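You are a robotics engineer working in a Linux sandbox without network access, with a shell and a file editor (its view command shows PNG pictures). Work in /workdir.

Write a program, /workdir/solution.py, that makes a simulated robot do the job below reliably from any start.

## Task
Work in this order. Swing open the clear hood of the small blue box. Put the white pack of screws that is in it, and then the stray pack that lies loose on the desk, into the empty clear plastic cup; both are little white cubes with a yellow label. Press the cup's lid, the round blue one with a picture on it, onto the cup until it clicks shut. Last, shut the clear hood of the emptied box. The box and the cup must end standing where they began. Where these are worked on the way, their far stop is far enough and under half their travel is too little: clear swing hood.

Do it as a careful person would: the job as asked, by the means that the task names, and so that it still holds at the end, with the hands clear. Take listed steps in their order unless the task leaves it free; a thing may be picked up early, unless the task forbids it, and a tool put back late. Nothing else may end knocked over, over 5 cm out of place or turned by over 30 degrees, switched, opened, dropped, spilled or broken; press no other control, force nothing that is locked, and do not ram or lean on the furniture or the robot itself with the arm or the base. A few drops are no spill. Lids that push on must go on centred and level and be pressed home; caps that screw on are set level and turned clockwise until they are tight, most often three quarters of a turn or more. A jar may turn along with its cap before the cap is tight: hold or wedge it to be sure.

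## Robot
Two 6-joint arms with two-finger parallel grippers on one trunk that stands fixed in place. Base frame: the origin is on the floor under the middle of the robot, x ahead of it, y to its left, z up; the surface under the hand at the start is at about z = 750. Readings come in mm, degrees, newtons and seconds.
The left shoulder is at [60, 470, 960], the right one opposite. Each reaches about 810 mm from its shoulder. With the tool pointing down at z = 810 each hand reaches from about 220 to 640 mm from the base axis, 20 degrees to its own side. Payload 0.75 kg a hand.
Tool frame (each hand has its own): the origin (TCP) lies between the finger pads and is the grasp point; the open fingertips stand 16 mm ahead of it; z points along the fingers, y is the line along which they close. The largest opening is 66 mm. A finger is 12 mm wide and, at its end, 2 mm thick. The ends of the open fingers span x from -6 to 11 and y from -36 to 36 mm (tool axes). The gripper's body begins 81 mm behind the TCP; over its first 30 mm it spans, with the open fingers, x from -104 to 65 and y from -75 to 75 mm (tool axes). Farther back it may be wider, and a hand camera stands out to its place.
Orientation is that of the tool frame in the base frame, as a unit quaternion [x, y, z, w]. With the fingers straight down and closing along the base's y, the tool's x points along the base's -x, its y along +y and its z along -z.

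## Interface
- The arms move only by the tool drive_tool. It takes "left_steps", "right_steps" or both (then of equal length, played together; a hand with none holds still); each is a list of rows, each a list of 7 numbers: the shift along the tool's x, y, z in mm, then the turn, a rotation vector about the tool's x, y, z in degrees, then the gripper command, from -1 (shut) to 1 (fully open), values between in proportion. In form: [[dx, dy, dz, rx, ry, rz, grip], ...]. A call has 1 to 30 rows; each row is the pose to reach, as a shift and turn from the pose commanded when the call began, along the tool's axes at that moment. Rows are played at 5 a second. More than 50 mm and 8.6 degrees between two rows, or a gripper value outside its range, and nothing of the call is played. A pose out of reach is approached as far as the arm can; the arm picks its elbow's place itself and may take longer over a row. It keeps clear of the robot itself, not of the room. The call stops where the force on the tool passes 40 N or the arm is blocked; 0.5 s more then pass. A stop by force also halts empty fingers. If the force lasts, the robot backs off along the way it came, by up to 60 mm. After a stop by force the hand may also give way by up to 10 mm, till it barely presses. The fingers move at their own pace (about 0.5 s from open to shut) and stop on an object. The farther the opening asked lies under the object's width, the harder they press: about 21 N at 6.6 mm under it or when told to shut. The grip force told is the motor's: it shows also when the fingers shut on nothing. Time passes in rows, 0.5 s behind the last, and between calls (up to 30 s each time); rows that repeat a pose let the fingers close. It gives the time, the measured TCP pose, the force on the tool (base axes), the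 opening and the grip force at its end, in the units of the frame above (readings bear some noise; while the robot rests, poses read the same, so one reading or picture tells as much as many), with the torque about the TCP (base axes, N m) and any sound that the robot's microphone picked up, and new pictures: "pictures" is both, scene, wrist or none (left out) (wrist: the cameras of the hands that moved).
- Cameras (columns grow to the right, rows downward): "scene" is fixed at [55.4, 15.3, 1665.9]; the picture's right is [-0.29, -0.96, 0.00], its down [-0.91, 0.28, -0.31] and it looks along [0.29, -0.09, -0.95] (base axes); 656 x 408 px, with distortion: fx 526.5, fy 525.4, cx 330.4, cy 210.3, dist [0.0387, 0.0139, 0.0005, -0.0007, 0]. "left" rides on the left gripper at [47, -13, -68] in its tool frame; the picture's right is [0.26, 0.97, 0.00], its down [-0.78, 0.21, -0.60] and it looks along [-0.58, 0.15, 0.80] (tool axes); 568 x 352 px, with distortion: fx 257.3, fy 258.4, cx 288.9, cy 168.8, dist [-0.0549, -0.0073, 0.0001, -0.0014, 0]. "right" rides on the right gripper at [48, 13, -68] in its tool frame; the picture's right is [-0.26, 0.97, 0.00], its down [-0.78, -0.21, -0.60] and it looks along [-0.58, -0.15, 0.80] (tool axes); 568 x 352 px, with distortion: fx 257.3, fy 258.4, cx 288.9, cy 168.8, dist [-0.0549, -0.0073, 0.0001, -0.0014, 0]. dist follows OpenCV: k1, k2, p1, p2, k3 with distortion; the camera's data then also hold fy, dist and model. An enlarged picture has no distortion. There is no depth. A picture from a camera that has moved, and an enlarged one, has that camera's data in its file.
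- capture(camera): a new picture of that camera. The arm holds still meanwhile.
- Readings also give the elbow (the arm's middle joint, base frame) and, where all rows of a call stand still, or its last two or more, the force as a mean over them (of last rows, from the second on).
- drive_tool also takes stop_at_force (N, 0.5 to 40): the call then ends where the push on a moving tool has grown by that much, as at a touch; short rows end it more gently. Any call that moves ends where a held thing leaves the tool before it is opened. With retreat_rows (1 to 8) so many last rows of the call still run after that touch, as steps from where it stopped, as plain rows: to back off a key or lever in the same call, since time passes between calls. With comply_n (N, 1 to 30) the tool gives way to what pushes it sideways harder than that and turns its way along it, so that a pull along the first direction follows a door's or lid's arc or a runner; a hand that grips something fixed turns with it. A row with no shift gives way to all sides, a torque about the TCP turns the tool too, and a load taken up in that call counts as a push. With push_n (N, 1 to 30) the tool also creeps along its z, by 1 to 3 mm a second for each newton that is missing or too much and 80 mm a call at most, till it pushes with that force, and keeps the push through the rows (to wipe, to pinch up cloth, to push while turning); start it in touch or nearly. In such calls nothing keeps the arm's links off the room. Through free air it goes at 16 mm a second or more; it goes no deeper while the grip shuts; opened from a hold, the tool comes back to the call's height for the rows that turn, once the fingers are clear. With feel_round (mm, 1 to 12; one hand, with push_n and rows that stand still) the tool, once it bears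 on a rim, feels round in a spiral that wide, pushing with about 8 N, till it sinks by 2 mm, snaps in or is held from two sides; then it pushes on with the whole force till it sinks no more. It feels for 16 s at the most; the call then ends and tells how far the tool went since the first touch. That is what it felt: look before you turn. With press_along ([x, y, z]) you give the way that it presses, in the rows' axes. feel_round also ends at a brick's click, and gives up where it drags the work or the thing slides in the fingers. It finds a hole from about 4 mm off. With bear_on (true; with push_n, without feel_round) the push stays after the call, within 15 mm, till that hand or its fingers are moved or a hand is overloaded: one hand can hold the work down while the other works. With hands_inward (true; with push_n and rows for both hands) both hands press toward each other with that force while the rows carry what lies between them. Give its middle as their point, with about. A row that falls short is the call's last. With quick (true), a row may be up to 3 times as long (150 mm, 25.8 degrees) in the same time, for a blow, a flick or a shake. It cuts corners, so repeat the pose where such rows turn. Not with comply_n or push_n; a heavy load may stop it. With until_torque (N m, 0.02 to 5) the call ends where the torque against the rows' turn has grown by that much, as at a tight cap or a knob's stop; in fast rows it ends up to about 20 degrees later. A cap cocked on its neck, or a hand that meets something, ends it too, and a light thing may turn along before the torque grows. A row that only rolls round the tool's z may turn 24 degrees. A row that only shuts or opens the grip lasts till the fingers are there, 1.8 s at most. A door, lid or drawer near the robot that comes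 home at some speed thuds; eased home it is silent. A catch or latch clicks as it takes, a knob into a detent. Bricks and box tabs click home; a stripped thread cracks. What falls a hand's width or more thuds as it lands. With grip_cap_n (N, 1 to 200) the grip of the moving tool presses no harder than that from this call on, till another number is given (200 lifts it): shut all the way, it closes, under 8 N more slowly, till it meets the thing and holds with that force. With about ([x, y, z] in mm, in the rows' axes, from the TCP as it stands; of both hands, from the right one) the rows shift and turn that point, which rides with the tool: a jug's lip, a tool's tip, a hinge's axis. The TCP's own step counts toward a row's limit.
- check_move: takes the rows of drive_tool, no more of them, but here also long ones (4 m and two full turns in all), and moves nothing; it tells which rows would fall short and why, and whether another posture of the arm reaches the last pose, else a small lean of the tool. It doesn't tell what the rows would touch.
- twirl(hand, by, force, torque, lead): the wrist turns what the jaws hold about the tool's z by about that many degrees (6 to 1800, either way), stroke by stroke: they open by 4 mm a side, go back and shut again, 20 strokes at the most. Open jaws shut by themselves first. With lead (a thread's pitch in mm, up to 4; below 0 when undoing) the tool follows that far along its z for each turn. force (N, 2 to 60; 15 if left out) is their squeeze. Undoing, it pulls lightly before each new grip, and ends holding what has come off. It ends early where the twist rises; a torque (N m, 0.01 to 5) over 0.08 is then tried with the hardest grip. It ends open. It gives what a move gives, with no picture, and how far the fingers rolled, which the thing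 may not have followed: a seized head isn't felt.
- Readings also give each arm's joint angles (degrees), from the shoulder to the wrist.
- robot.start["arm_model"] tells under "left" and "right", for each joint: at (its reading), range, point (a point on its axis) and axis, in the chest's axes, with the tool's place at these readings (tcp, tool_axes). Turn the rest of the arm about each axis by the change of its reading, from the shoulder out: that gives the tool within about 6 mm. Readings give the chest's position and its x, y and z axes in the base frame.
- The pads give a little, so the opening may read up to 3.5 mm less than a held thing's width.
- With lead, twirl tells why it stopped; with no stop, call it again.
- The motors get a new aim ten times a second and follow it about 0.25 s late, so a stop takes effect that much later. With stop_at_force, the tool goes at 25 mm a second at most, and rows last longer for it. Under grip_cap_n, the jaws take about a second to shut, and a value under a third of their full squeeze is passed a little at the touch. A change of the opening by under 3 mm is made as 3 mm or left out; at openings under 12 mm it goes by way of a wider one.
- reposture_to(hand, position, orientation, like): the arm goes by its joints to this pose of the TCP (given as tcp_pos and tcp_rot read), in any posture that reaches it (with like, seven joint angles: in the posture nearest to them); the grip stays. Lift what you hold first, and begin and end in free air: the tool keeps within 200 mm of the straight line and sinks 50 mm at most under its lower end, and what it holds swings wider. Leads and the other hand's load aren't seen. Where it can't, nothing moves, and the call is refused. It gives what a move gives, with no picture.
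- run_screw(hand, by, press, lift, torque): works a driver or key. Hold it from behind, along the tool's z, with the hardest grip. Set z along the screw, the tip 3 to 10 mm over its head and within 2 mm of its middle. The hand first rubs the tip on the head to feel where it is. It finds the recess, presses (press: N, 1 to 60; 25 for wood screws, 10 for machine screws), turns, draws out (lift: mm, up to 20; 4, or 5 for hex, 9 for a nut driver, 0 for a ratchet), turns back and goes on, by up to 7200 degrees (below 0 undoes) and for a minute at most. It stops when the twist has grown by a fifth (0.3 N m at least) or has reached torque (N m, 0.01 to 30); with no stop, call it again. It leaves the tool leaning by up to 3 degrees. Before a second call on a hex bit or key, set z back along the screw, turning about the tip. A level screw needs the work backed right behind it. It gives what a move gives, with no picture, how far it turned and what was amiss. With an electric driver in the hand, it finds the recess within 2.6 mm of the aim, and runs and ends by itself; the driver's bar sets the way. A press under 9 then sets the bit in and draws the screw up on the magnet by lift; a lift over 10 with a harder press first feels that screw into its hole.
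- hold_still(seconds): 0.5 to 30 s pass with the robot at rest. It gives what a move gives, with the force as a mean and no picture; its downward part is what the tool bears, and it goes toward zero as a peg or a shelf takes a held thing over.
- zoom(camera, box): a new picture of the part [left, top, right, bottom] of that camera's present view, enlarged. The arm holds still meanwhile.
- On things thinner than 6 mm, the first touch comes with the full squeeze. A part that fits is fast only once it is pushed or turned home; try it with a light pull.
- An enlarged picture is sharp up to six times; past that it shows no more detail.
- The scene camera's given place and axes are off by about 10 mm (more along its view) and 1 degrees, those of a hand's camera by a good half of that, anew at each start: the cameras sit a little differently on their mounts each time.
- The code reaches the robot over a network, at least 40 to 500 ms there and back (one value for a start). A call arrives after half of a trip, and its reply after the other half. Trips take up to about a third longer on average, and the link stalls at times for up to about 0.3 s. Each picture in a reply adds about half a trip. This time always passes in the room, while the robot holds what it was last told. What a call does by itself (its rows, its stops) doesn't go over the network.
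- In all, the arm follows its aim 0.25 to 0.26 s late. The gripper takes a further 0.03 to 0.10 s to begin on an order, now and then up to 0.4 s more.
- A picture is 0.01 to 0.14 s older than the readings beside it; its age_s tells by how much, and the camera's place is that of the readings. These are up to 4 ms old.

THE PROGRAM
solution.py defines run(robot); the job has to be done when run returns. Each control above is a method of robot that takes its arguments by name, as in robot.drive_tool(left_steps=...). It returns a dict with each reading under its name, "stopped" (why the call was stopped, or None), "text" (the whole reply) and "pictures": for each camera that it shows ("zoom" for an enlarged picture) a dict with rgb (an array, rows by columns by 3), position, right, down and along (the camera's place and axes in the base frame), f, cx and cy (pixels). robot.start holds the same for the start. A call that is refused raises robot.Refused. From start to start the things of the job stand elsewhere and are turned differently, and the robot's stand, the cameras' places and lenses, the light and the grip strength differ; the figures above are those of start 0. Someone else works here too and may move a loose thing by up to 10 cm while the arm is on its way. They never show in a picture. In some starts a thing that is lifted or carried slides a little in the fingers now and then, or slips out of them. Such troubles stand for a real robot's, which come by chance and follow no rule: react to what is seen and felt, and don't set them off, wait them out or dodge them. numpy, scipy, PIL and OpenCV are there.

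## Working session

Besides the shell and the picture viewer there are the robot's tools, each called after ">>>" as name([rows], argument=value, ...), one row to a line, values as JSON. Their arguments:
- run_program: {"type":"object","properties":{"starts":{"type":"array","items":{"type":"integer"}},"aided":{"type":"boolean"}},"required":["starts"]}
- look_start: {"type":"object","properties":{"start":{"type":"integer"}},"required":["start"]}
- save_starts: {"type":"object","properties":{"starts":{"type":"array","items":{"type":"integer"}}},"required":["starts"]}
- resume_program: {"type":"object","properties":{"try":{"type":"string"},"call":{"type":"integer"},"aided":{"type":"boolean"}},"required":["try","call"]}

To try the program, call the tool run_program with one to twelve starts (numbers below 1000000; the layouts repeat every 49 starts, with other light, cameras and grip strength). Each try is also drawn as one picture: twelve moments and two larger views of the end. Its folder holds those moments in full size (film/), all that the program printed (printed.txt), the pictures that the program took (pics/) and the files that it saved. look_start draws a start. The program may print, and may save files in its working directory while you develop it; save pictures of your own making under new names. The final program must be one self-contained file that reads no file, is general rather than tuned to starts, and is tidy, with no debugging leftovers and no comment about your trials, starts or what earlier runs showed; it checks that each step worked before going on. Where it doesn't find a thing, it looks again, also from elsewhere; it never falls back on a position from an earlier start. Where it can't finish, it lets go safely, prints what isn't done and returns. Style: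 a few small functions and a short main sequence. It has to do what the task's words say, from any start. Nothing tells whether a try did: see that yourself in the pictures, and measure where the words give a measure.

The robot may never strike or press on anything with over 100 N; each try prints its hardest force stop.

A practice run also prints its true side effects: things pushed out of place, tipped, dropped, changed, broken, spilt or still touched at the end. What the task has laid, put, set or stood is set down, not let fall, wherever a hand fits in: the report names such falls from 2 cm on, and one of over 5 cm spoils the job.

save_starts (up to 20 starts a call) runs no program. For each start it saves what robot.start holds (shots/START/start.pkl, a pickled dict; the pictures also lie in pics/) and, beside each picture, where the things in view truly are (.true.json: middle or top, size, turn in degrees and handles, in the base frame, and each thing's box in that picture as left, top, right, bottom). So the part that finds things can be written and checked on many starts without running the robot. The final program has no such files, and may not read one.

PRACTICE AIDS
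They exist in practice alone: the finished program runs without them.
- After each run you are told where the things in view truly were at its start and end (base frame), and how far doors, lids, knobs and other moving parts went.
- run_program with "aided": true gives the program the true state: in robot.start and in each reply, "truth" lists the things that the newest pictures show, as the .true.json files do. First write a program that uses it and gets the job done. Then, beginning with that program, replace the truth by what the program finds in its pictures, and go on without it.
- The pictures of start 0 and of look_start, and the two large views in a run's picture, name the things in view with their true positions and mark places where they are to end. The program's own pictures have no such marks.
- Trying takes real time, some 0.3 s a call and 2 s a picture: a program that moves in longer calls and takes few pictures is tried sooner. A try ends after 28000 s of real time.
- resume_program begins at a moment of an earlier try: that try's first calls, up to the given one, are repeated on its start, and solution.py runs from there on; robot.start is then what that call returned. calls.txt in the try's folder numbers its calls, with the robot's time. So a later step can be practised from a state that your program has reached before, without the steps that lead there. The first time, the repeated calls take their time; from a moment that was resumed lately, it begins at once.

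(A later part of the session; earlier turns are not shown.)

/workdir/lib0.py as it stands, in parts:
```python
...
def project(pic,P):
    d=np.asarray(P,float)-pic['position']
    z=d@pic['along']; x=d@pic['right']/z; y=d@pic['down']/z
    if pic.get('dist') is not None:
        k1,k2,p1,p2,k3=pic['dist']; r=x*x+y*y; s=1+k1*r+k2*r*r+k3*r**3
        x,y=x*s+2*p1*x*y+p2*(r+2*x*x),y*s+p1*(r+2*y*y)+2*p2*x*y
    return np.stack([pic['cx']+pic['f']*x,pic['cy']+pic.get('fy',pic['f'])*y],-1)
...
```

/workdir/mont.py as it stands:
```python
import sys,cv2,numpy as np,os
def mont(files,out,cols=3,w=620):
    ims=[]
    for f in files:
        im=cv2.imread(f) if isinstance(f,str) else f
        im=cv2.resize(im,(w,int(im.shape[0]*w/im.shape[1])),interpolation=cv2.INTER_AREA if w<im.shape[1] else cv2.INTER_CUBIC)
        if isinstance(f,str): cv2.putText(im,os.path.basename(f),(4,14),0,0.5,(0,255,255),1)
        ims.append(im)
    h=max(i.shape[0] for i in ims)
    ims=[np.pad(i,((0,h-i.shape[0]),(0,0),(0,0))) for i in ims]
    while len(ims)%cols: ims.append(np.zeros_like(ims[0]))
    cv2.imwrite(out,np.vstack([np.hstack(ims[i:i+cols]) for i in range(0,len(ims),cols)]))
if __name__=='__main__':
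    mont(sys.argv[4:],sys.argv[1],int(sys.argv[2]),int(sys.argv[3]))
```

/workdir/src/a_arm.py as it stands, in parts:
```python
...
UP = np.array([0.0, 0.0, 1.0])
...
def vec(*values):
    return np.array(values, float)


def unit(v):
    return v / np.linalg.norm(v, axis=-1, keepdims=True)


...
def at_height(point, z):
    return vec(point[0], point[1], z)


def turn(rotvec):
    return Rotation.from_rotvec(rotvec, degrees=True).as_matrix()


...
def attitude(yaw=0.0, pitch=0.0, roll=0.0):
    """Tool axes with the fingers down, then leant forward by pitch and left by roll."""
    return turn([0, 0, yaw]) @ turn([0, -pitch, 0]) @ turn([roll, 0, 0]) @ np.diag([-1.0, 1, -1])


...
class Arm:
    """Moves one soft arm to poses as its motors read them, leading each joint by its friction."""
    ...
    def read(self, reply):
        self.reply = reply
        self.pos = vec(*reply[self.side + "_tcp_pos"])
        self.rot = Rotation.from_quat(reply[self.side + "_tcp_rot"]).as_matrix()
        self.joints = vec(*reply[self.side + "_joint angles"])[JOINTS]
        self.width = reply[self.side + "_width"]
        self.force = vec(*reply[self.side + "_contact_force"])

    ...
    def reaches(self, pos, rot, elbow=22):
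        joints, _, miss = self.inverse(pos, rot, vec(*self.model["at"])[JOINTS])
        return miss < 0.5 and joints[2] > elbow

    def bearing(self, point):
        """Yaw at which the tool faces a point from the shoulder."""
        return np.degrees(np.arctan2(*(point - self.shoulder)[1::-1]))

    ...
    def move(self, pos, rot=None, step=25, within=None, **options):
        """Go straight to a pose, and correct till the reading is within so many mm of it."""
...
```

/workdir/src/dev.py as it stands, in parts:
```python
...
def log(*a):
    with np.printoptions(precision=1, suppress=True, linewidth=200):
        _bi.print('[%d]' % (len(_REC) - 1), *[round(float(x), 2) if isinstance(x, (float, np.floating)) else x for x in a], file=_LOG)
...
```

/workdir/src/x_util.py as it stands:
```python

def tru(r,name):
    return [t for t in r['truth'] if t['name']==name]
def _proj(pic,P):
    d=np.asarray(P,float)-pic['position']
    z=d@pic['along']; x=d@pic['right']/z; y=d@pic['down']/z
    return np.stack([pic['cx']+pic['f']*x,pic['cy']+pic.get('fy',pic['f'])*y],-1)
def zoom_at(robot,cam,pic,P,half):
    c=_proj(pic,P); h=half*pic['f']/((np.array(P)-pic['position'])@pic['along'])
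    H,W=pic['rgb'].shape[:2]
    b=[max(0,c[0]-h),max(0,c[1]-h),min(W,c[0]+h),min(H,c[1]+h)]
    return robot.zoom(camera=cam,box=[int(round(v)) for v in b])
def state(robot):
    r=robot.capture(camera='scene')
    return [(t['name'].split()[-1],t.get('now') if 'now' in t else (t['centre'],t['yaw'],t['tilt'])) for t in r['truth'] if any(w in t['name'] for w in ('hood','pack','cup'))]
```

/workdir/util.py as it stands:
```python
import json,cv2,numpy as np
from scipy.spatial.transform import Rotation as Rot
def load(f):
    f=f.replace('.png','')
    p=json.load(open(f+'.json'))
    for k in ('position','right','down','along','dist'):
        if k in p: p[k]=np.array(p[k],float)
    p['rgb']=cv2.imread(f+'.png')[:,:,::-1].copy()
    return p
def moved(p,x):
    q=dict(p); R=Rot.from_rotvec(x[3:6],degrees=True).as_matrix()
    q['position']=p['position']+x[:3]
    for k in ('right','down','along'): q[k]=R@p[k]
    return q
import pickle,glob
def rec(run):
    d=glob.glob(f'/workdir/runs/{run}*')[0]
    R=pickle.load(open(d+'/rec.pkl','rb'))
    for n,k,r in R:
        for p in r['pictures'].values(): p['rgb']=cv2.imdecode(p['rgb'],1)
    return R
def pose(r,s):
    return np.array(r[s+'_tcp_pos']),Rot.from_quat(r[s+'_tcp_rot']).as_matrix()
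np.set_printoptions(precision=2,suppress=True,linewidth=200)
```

```bash
cd /workdir; for s in 34 40; do grep -v move runs/010*$s/log.txt | sed 's/array//; s/  */ /g'; done
```

```text
[4] lag [ 1.7 -0.3 -4.5] c [16.9 0.4 49.7] F [-18.3 14.3 0.1] hood (-0.0, ([0., 0., 0.])) (-90.0, 0)
[5] lag [ -4. 2.1 -13.2] c [18.5 -0.3 34.6] F [ 5.3 -4.4 13. ] hood (0.2, ([0., 0., 0.])) (-90.0, 0)
[6] lag [ -4.3 2.4 -17.1] c [18.8 -0.7 34.5] F [ 4.3 -3.6 17.2] hood (0.3, ([0., 0., 0.])) (-90.0, 0)
[7] lag [-4.2 1.5 -9.7] c [18.7 0.4 23.1] F [ 4.8 -2.5 6. ] hood (30.8, ([-16., 1., 0.])) (-88.0, 0)
[8] lag [-4.3 1.5 -9.1] c [18.8 0.4 18.5] F [ 3.9 -2.2 5.9] hood (33.7, ([-19., 1., 0.])) (-89.0, 0)
[13] lag [ 1. 1.1 12.8] c [-2.1 1.7 50.3] F [ 16.1 -14.5 -4.5] hood (33.7, ([-20., 1., 0.])) (-89.0, 0)
[14] lag [-2.5 2.9 -8.9] c [ 0.3 1.7 30.4] F [ 2.5 -1.7 5.9] hood (51.4, ([-28., 1., 0.])) (-89.0, 0)
[15] lag [-2.8 3.1 -9.4] c [ 0.6 1.4 26.9] F [ 3.7 -2.9 6.5] hood (58.8, ([-31., 0., 0.])) (-88.0, 0)
[16] lag [-2.5 3.3 -9. ] c [ 0.3 1.2 22.5] F [ 2.3 -2.2 5.8] hood (65.3, ([-35., 0., 0.])) (-88.0, 0)
[17] lag [-2.7 3.4 -9.5] c [ 0.5 1.1 19. ] F [ 3.8 -2.8 5.4] hood (67.6, ([-38., 0., 0.])) (-88.0, 0)
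[19] lag [ 0. -0.3 8.7] c [-113.6 -0.8 96.5] F [ 12.6 -14.9 -0.6] hood (67.7, ([-39., 0., 0.])) (-88.0, 0)
[4] lag [ 1.7 1.2 -3.8] c [17.3 -0.7 49.8] F [-19.1 17.4 -0.5] hood (-0.0, ([0., 0., 0.])) (-90.0, 0)
[5] lag [ -2. 2.3 -12.4] c [17.6 -0.1 35. ] F [-3.3 4.8 8.5] hood (0.1, ([0., 0., 0.])) (-90.0, 0)
[6] lag [ -2.9 2.9 -16.4] c [18.6 -0.7 35. ] F [-2.7 2.8 13.2] hood (0.1, ([1., 0., 0.])) (-90.0, 0)
[7] lag [ -3.5 3.9 -20.2] c [19.2 -1.8 34.8] F [ 5.6 -5. 20. ] hood (0.2, ([ 1., -1., 0.])) (-90.0, 0)
[8] lag [ -4.6 4.8 -24.4] c [20.4 -2.8 34.9] F [10. -9.9 22.6] hood (0.3, ([ 2., -2., 0.])) (-90.0, 0)
[9] lag [ -5. 5.5 -28.4] c [20.9 -3.6 34.9] F [ 3.5 -2.8 25.3] hood (0.3, ([ 3., -3., 0.])) (-90.0, 0)
[10] lag [-3.8 2. -8.9] c [19.5 0.2 11.5] F [ 4.6 -3.6 5.2] hood (37.5, ([-21., -5., 0.])) (-83.0, 0)
[15] lag [ 4.8 -1.5 19.7] c [-2.7 -6. 51.1] F [-2. 1.3 -8.5] hood (37.5, ([-21., -5., 0.])) (-84.0, 0)
[16] lag [ -2.5 4.6 -10. ] c [-1.6 -4.9 31.1] F [ 3.8 -4.5 6.6] hood (51.2, ([-28., -5., 0.])) (-84.0, 0)
[17] lag [ -2. 4.2 -10.1] c [-2. -4.5 27.2] F [ 3.9 -3.7 6.3] hood (60.3, ([-33., -5., 0.])) (-84.0, 0)
[18] lag [-2.1 4.1 -9.7] c [-2. -4.4 22.8] F [ 3.8 -3.2 6. ] hood (65.9, ([-37., -5., 0.])) (-84.0, 0)
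[19] lag [-2.4 4.5 -8.7] c [-1.7 -4.7 17.8] F [ 3.7 -3.5 6.4] hood (69.6, ([-41., -5., 0.])) (-84.0, 0)
[21] lag [-2.7 0.4 10.1] c [-114.2 -4.8 95.5] F [ 11.7 -16.5 -2.4] hood (69.6, ([-42., -6., 0.])) (-85.0, 0)
```

```bash
cd /workdir
python3 - <<'E'
from util import *; from mont import mont
ims=[]
for s in (2,7,16,24):
  for c in ('left','right'):
    p=pickle.load(open(f'shots/{s}/start.pkl','rb'))['pictures'][c]
    im=(255*(p['rgb'][40:260,120:480,::-1]/255)**.6).astype(np.uint8)
    ims.append(im)
mont(ims[:6],'v/a.jpg',2,720)
st=pickle.load(open(f'shots/2/start.pkl','rb'))
for s in (2,7,16):
  st=pickle.load(open(f'shots/{s}/start.pkl','rb'))
  for c in ('left','right'):
    p=st['pictures'][c];t,R=pose(st,c);print(R.T@(p['position']-t),R.T@p['along']*100,p['cx'],p['dist'])
E
```

```text
[ 47.38 -12.81 -67.95] [-57.71  15.5   80.18] 288.9 [-0.05 -0.01  0.   -0.    0.  ]
[ 47.55  11.08 -69.09] [-57.74 -15.3   80.2 ] 288.9 [-0.05 -0.01  0.   -0.    0.  ]
[ 47.82 -12.92 -67.85] [-57.79  15.37  80.15] 288.9 [-0.05 -0.01  0.   -0.    0.  ]
[ 48.52  13.68 -68.7 ] [-57.69 -15.23  80.24] 288.9 [-0.05 -0.01  0.   -0.    0.  ]
[ 47.62 -12.51 -67.85] [-57.5   15.51  80.33] 288.9 [-0.05 -0.01  0.   -0.    0.  ]
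[ 48.17  13.85 -68.32] [-57.69 -15.05  80.28] 288.9 [-0.05 -0.01  0.   -0.    0.  ]
```

View /workdir/v/a.jpg

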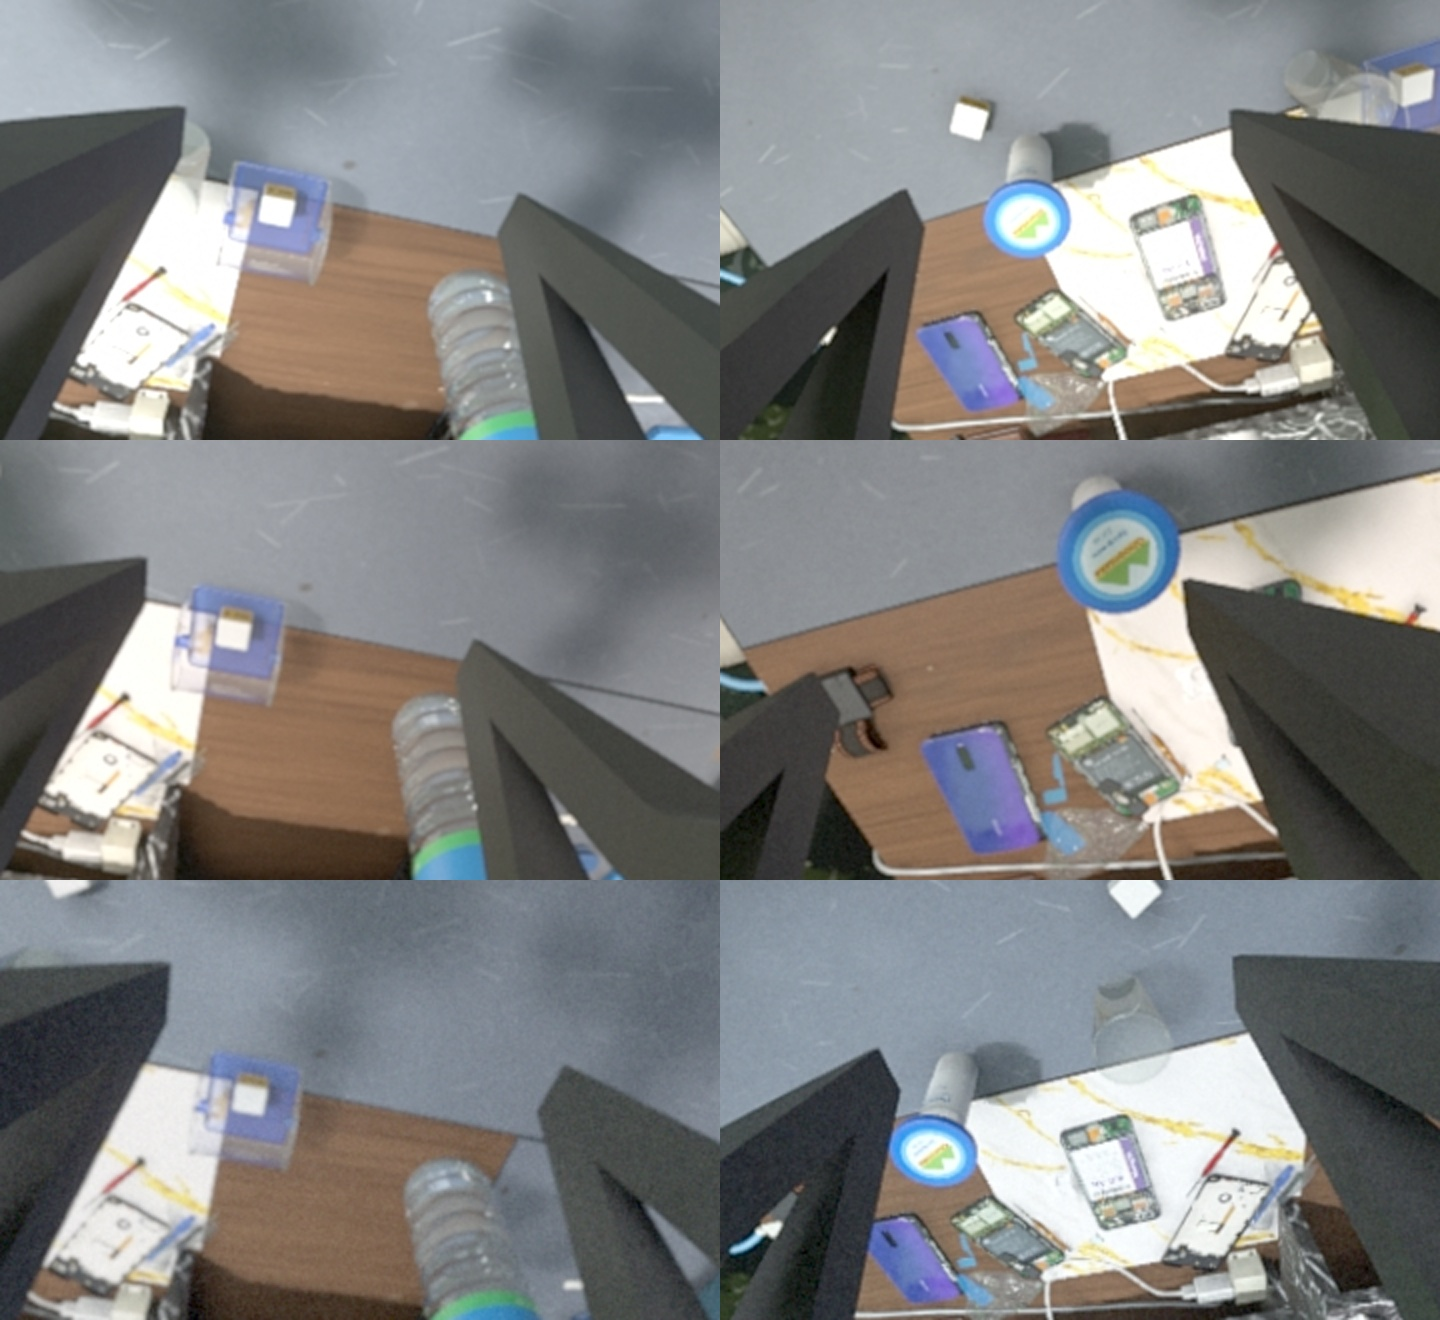

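```bash
cd /workdir; python3 - <<'E'
from util import *; from mont import mont; from lib0 import project
ims=[]
def add(p,P,h):
    c=project(p,P); im=cv2.getRectSubPix(p['rgb'],(2*h,int(1.6*h)),tuple(map(float,c)))
    im=cv2.resize(im,(450,360),interpolation=cv2.INTER_CUBIC)
    l=np.log(cv2.GaussianBlur(im.astype(np.float32),(0,0),1)+12)
    b=np.clip((l[...,2]-.5*l[...,1]-.5*l[...,0])*170+70,0,255).astype(np.uint8)
    ims.append(np.vstack([(255*(im[...,::-1]/255)**.7).astype(np.uint8),cv2.cvtColor(b,8)]))
for run,k in (('010_start34',19),('010_start40',15),('009_start32',44),('008_start32',30)):
    r=rec(run)[k][2]; P=[t for t in r['truth'] if t['name']=='clear swing hood'][0]['pivot']
    p=r['pictures']['left']; add(p,P,int(70*257/np.linalg.norm(p['position']-P)))
mont(ims,'v/a.jpg',4,450)
E
```

```text
(no output)
```

View /workdir/v/a.jpg

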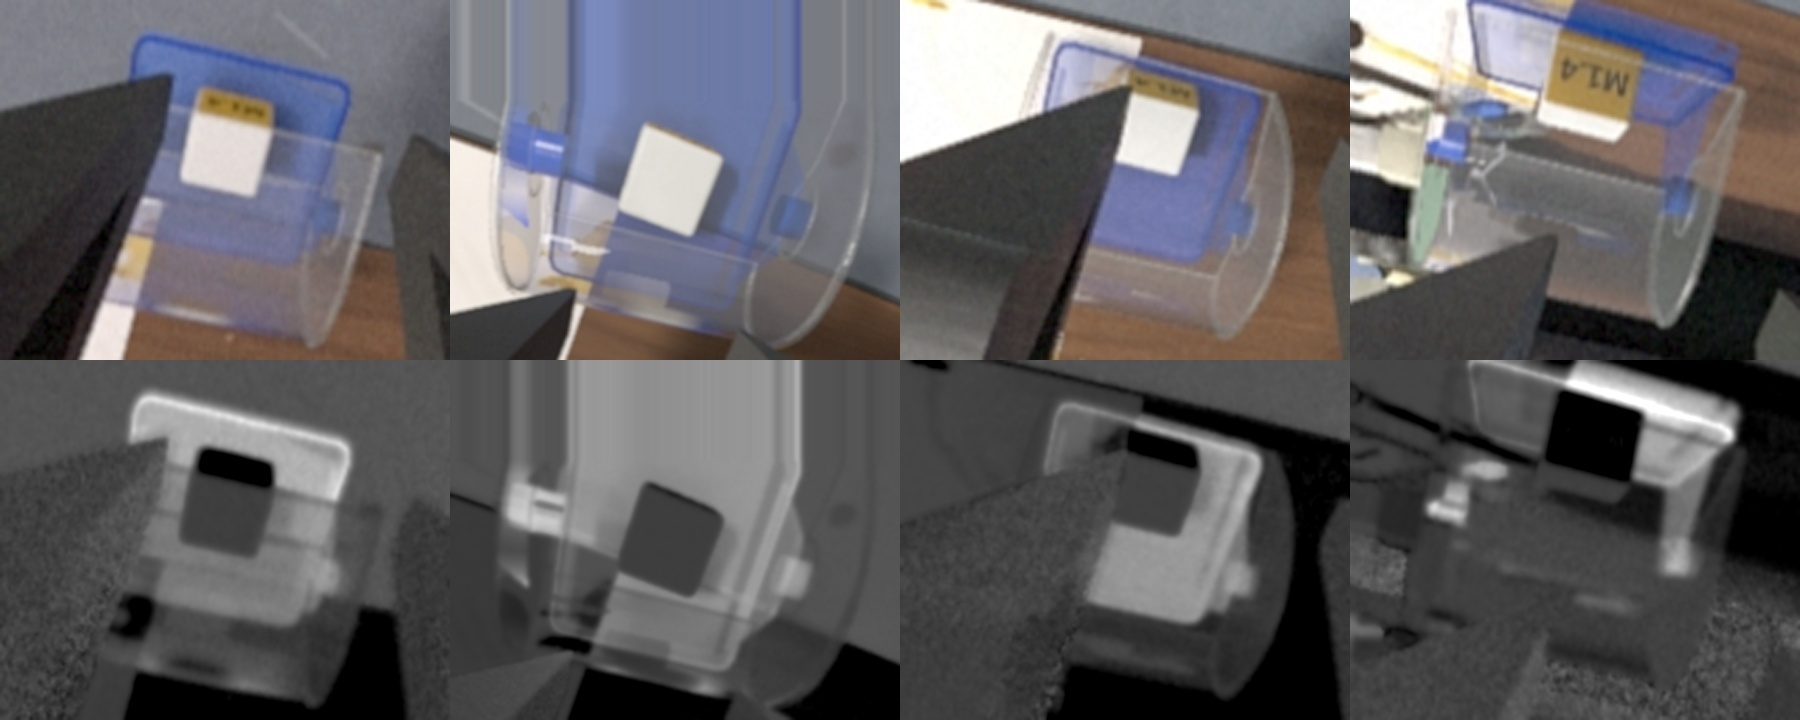

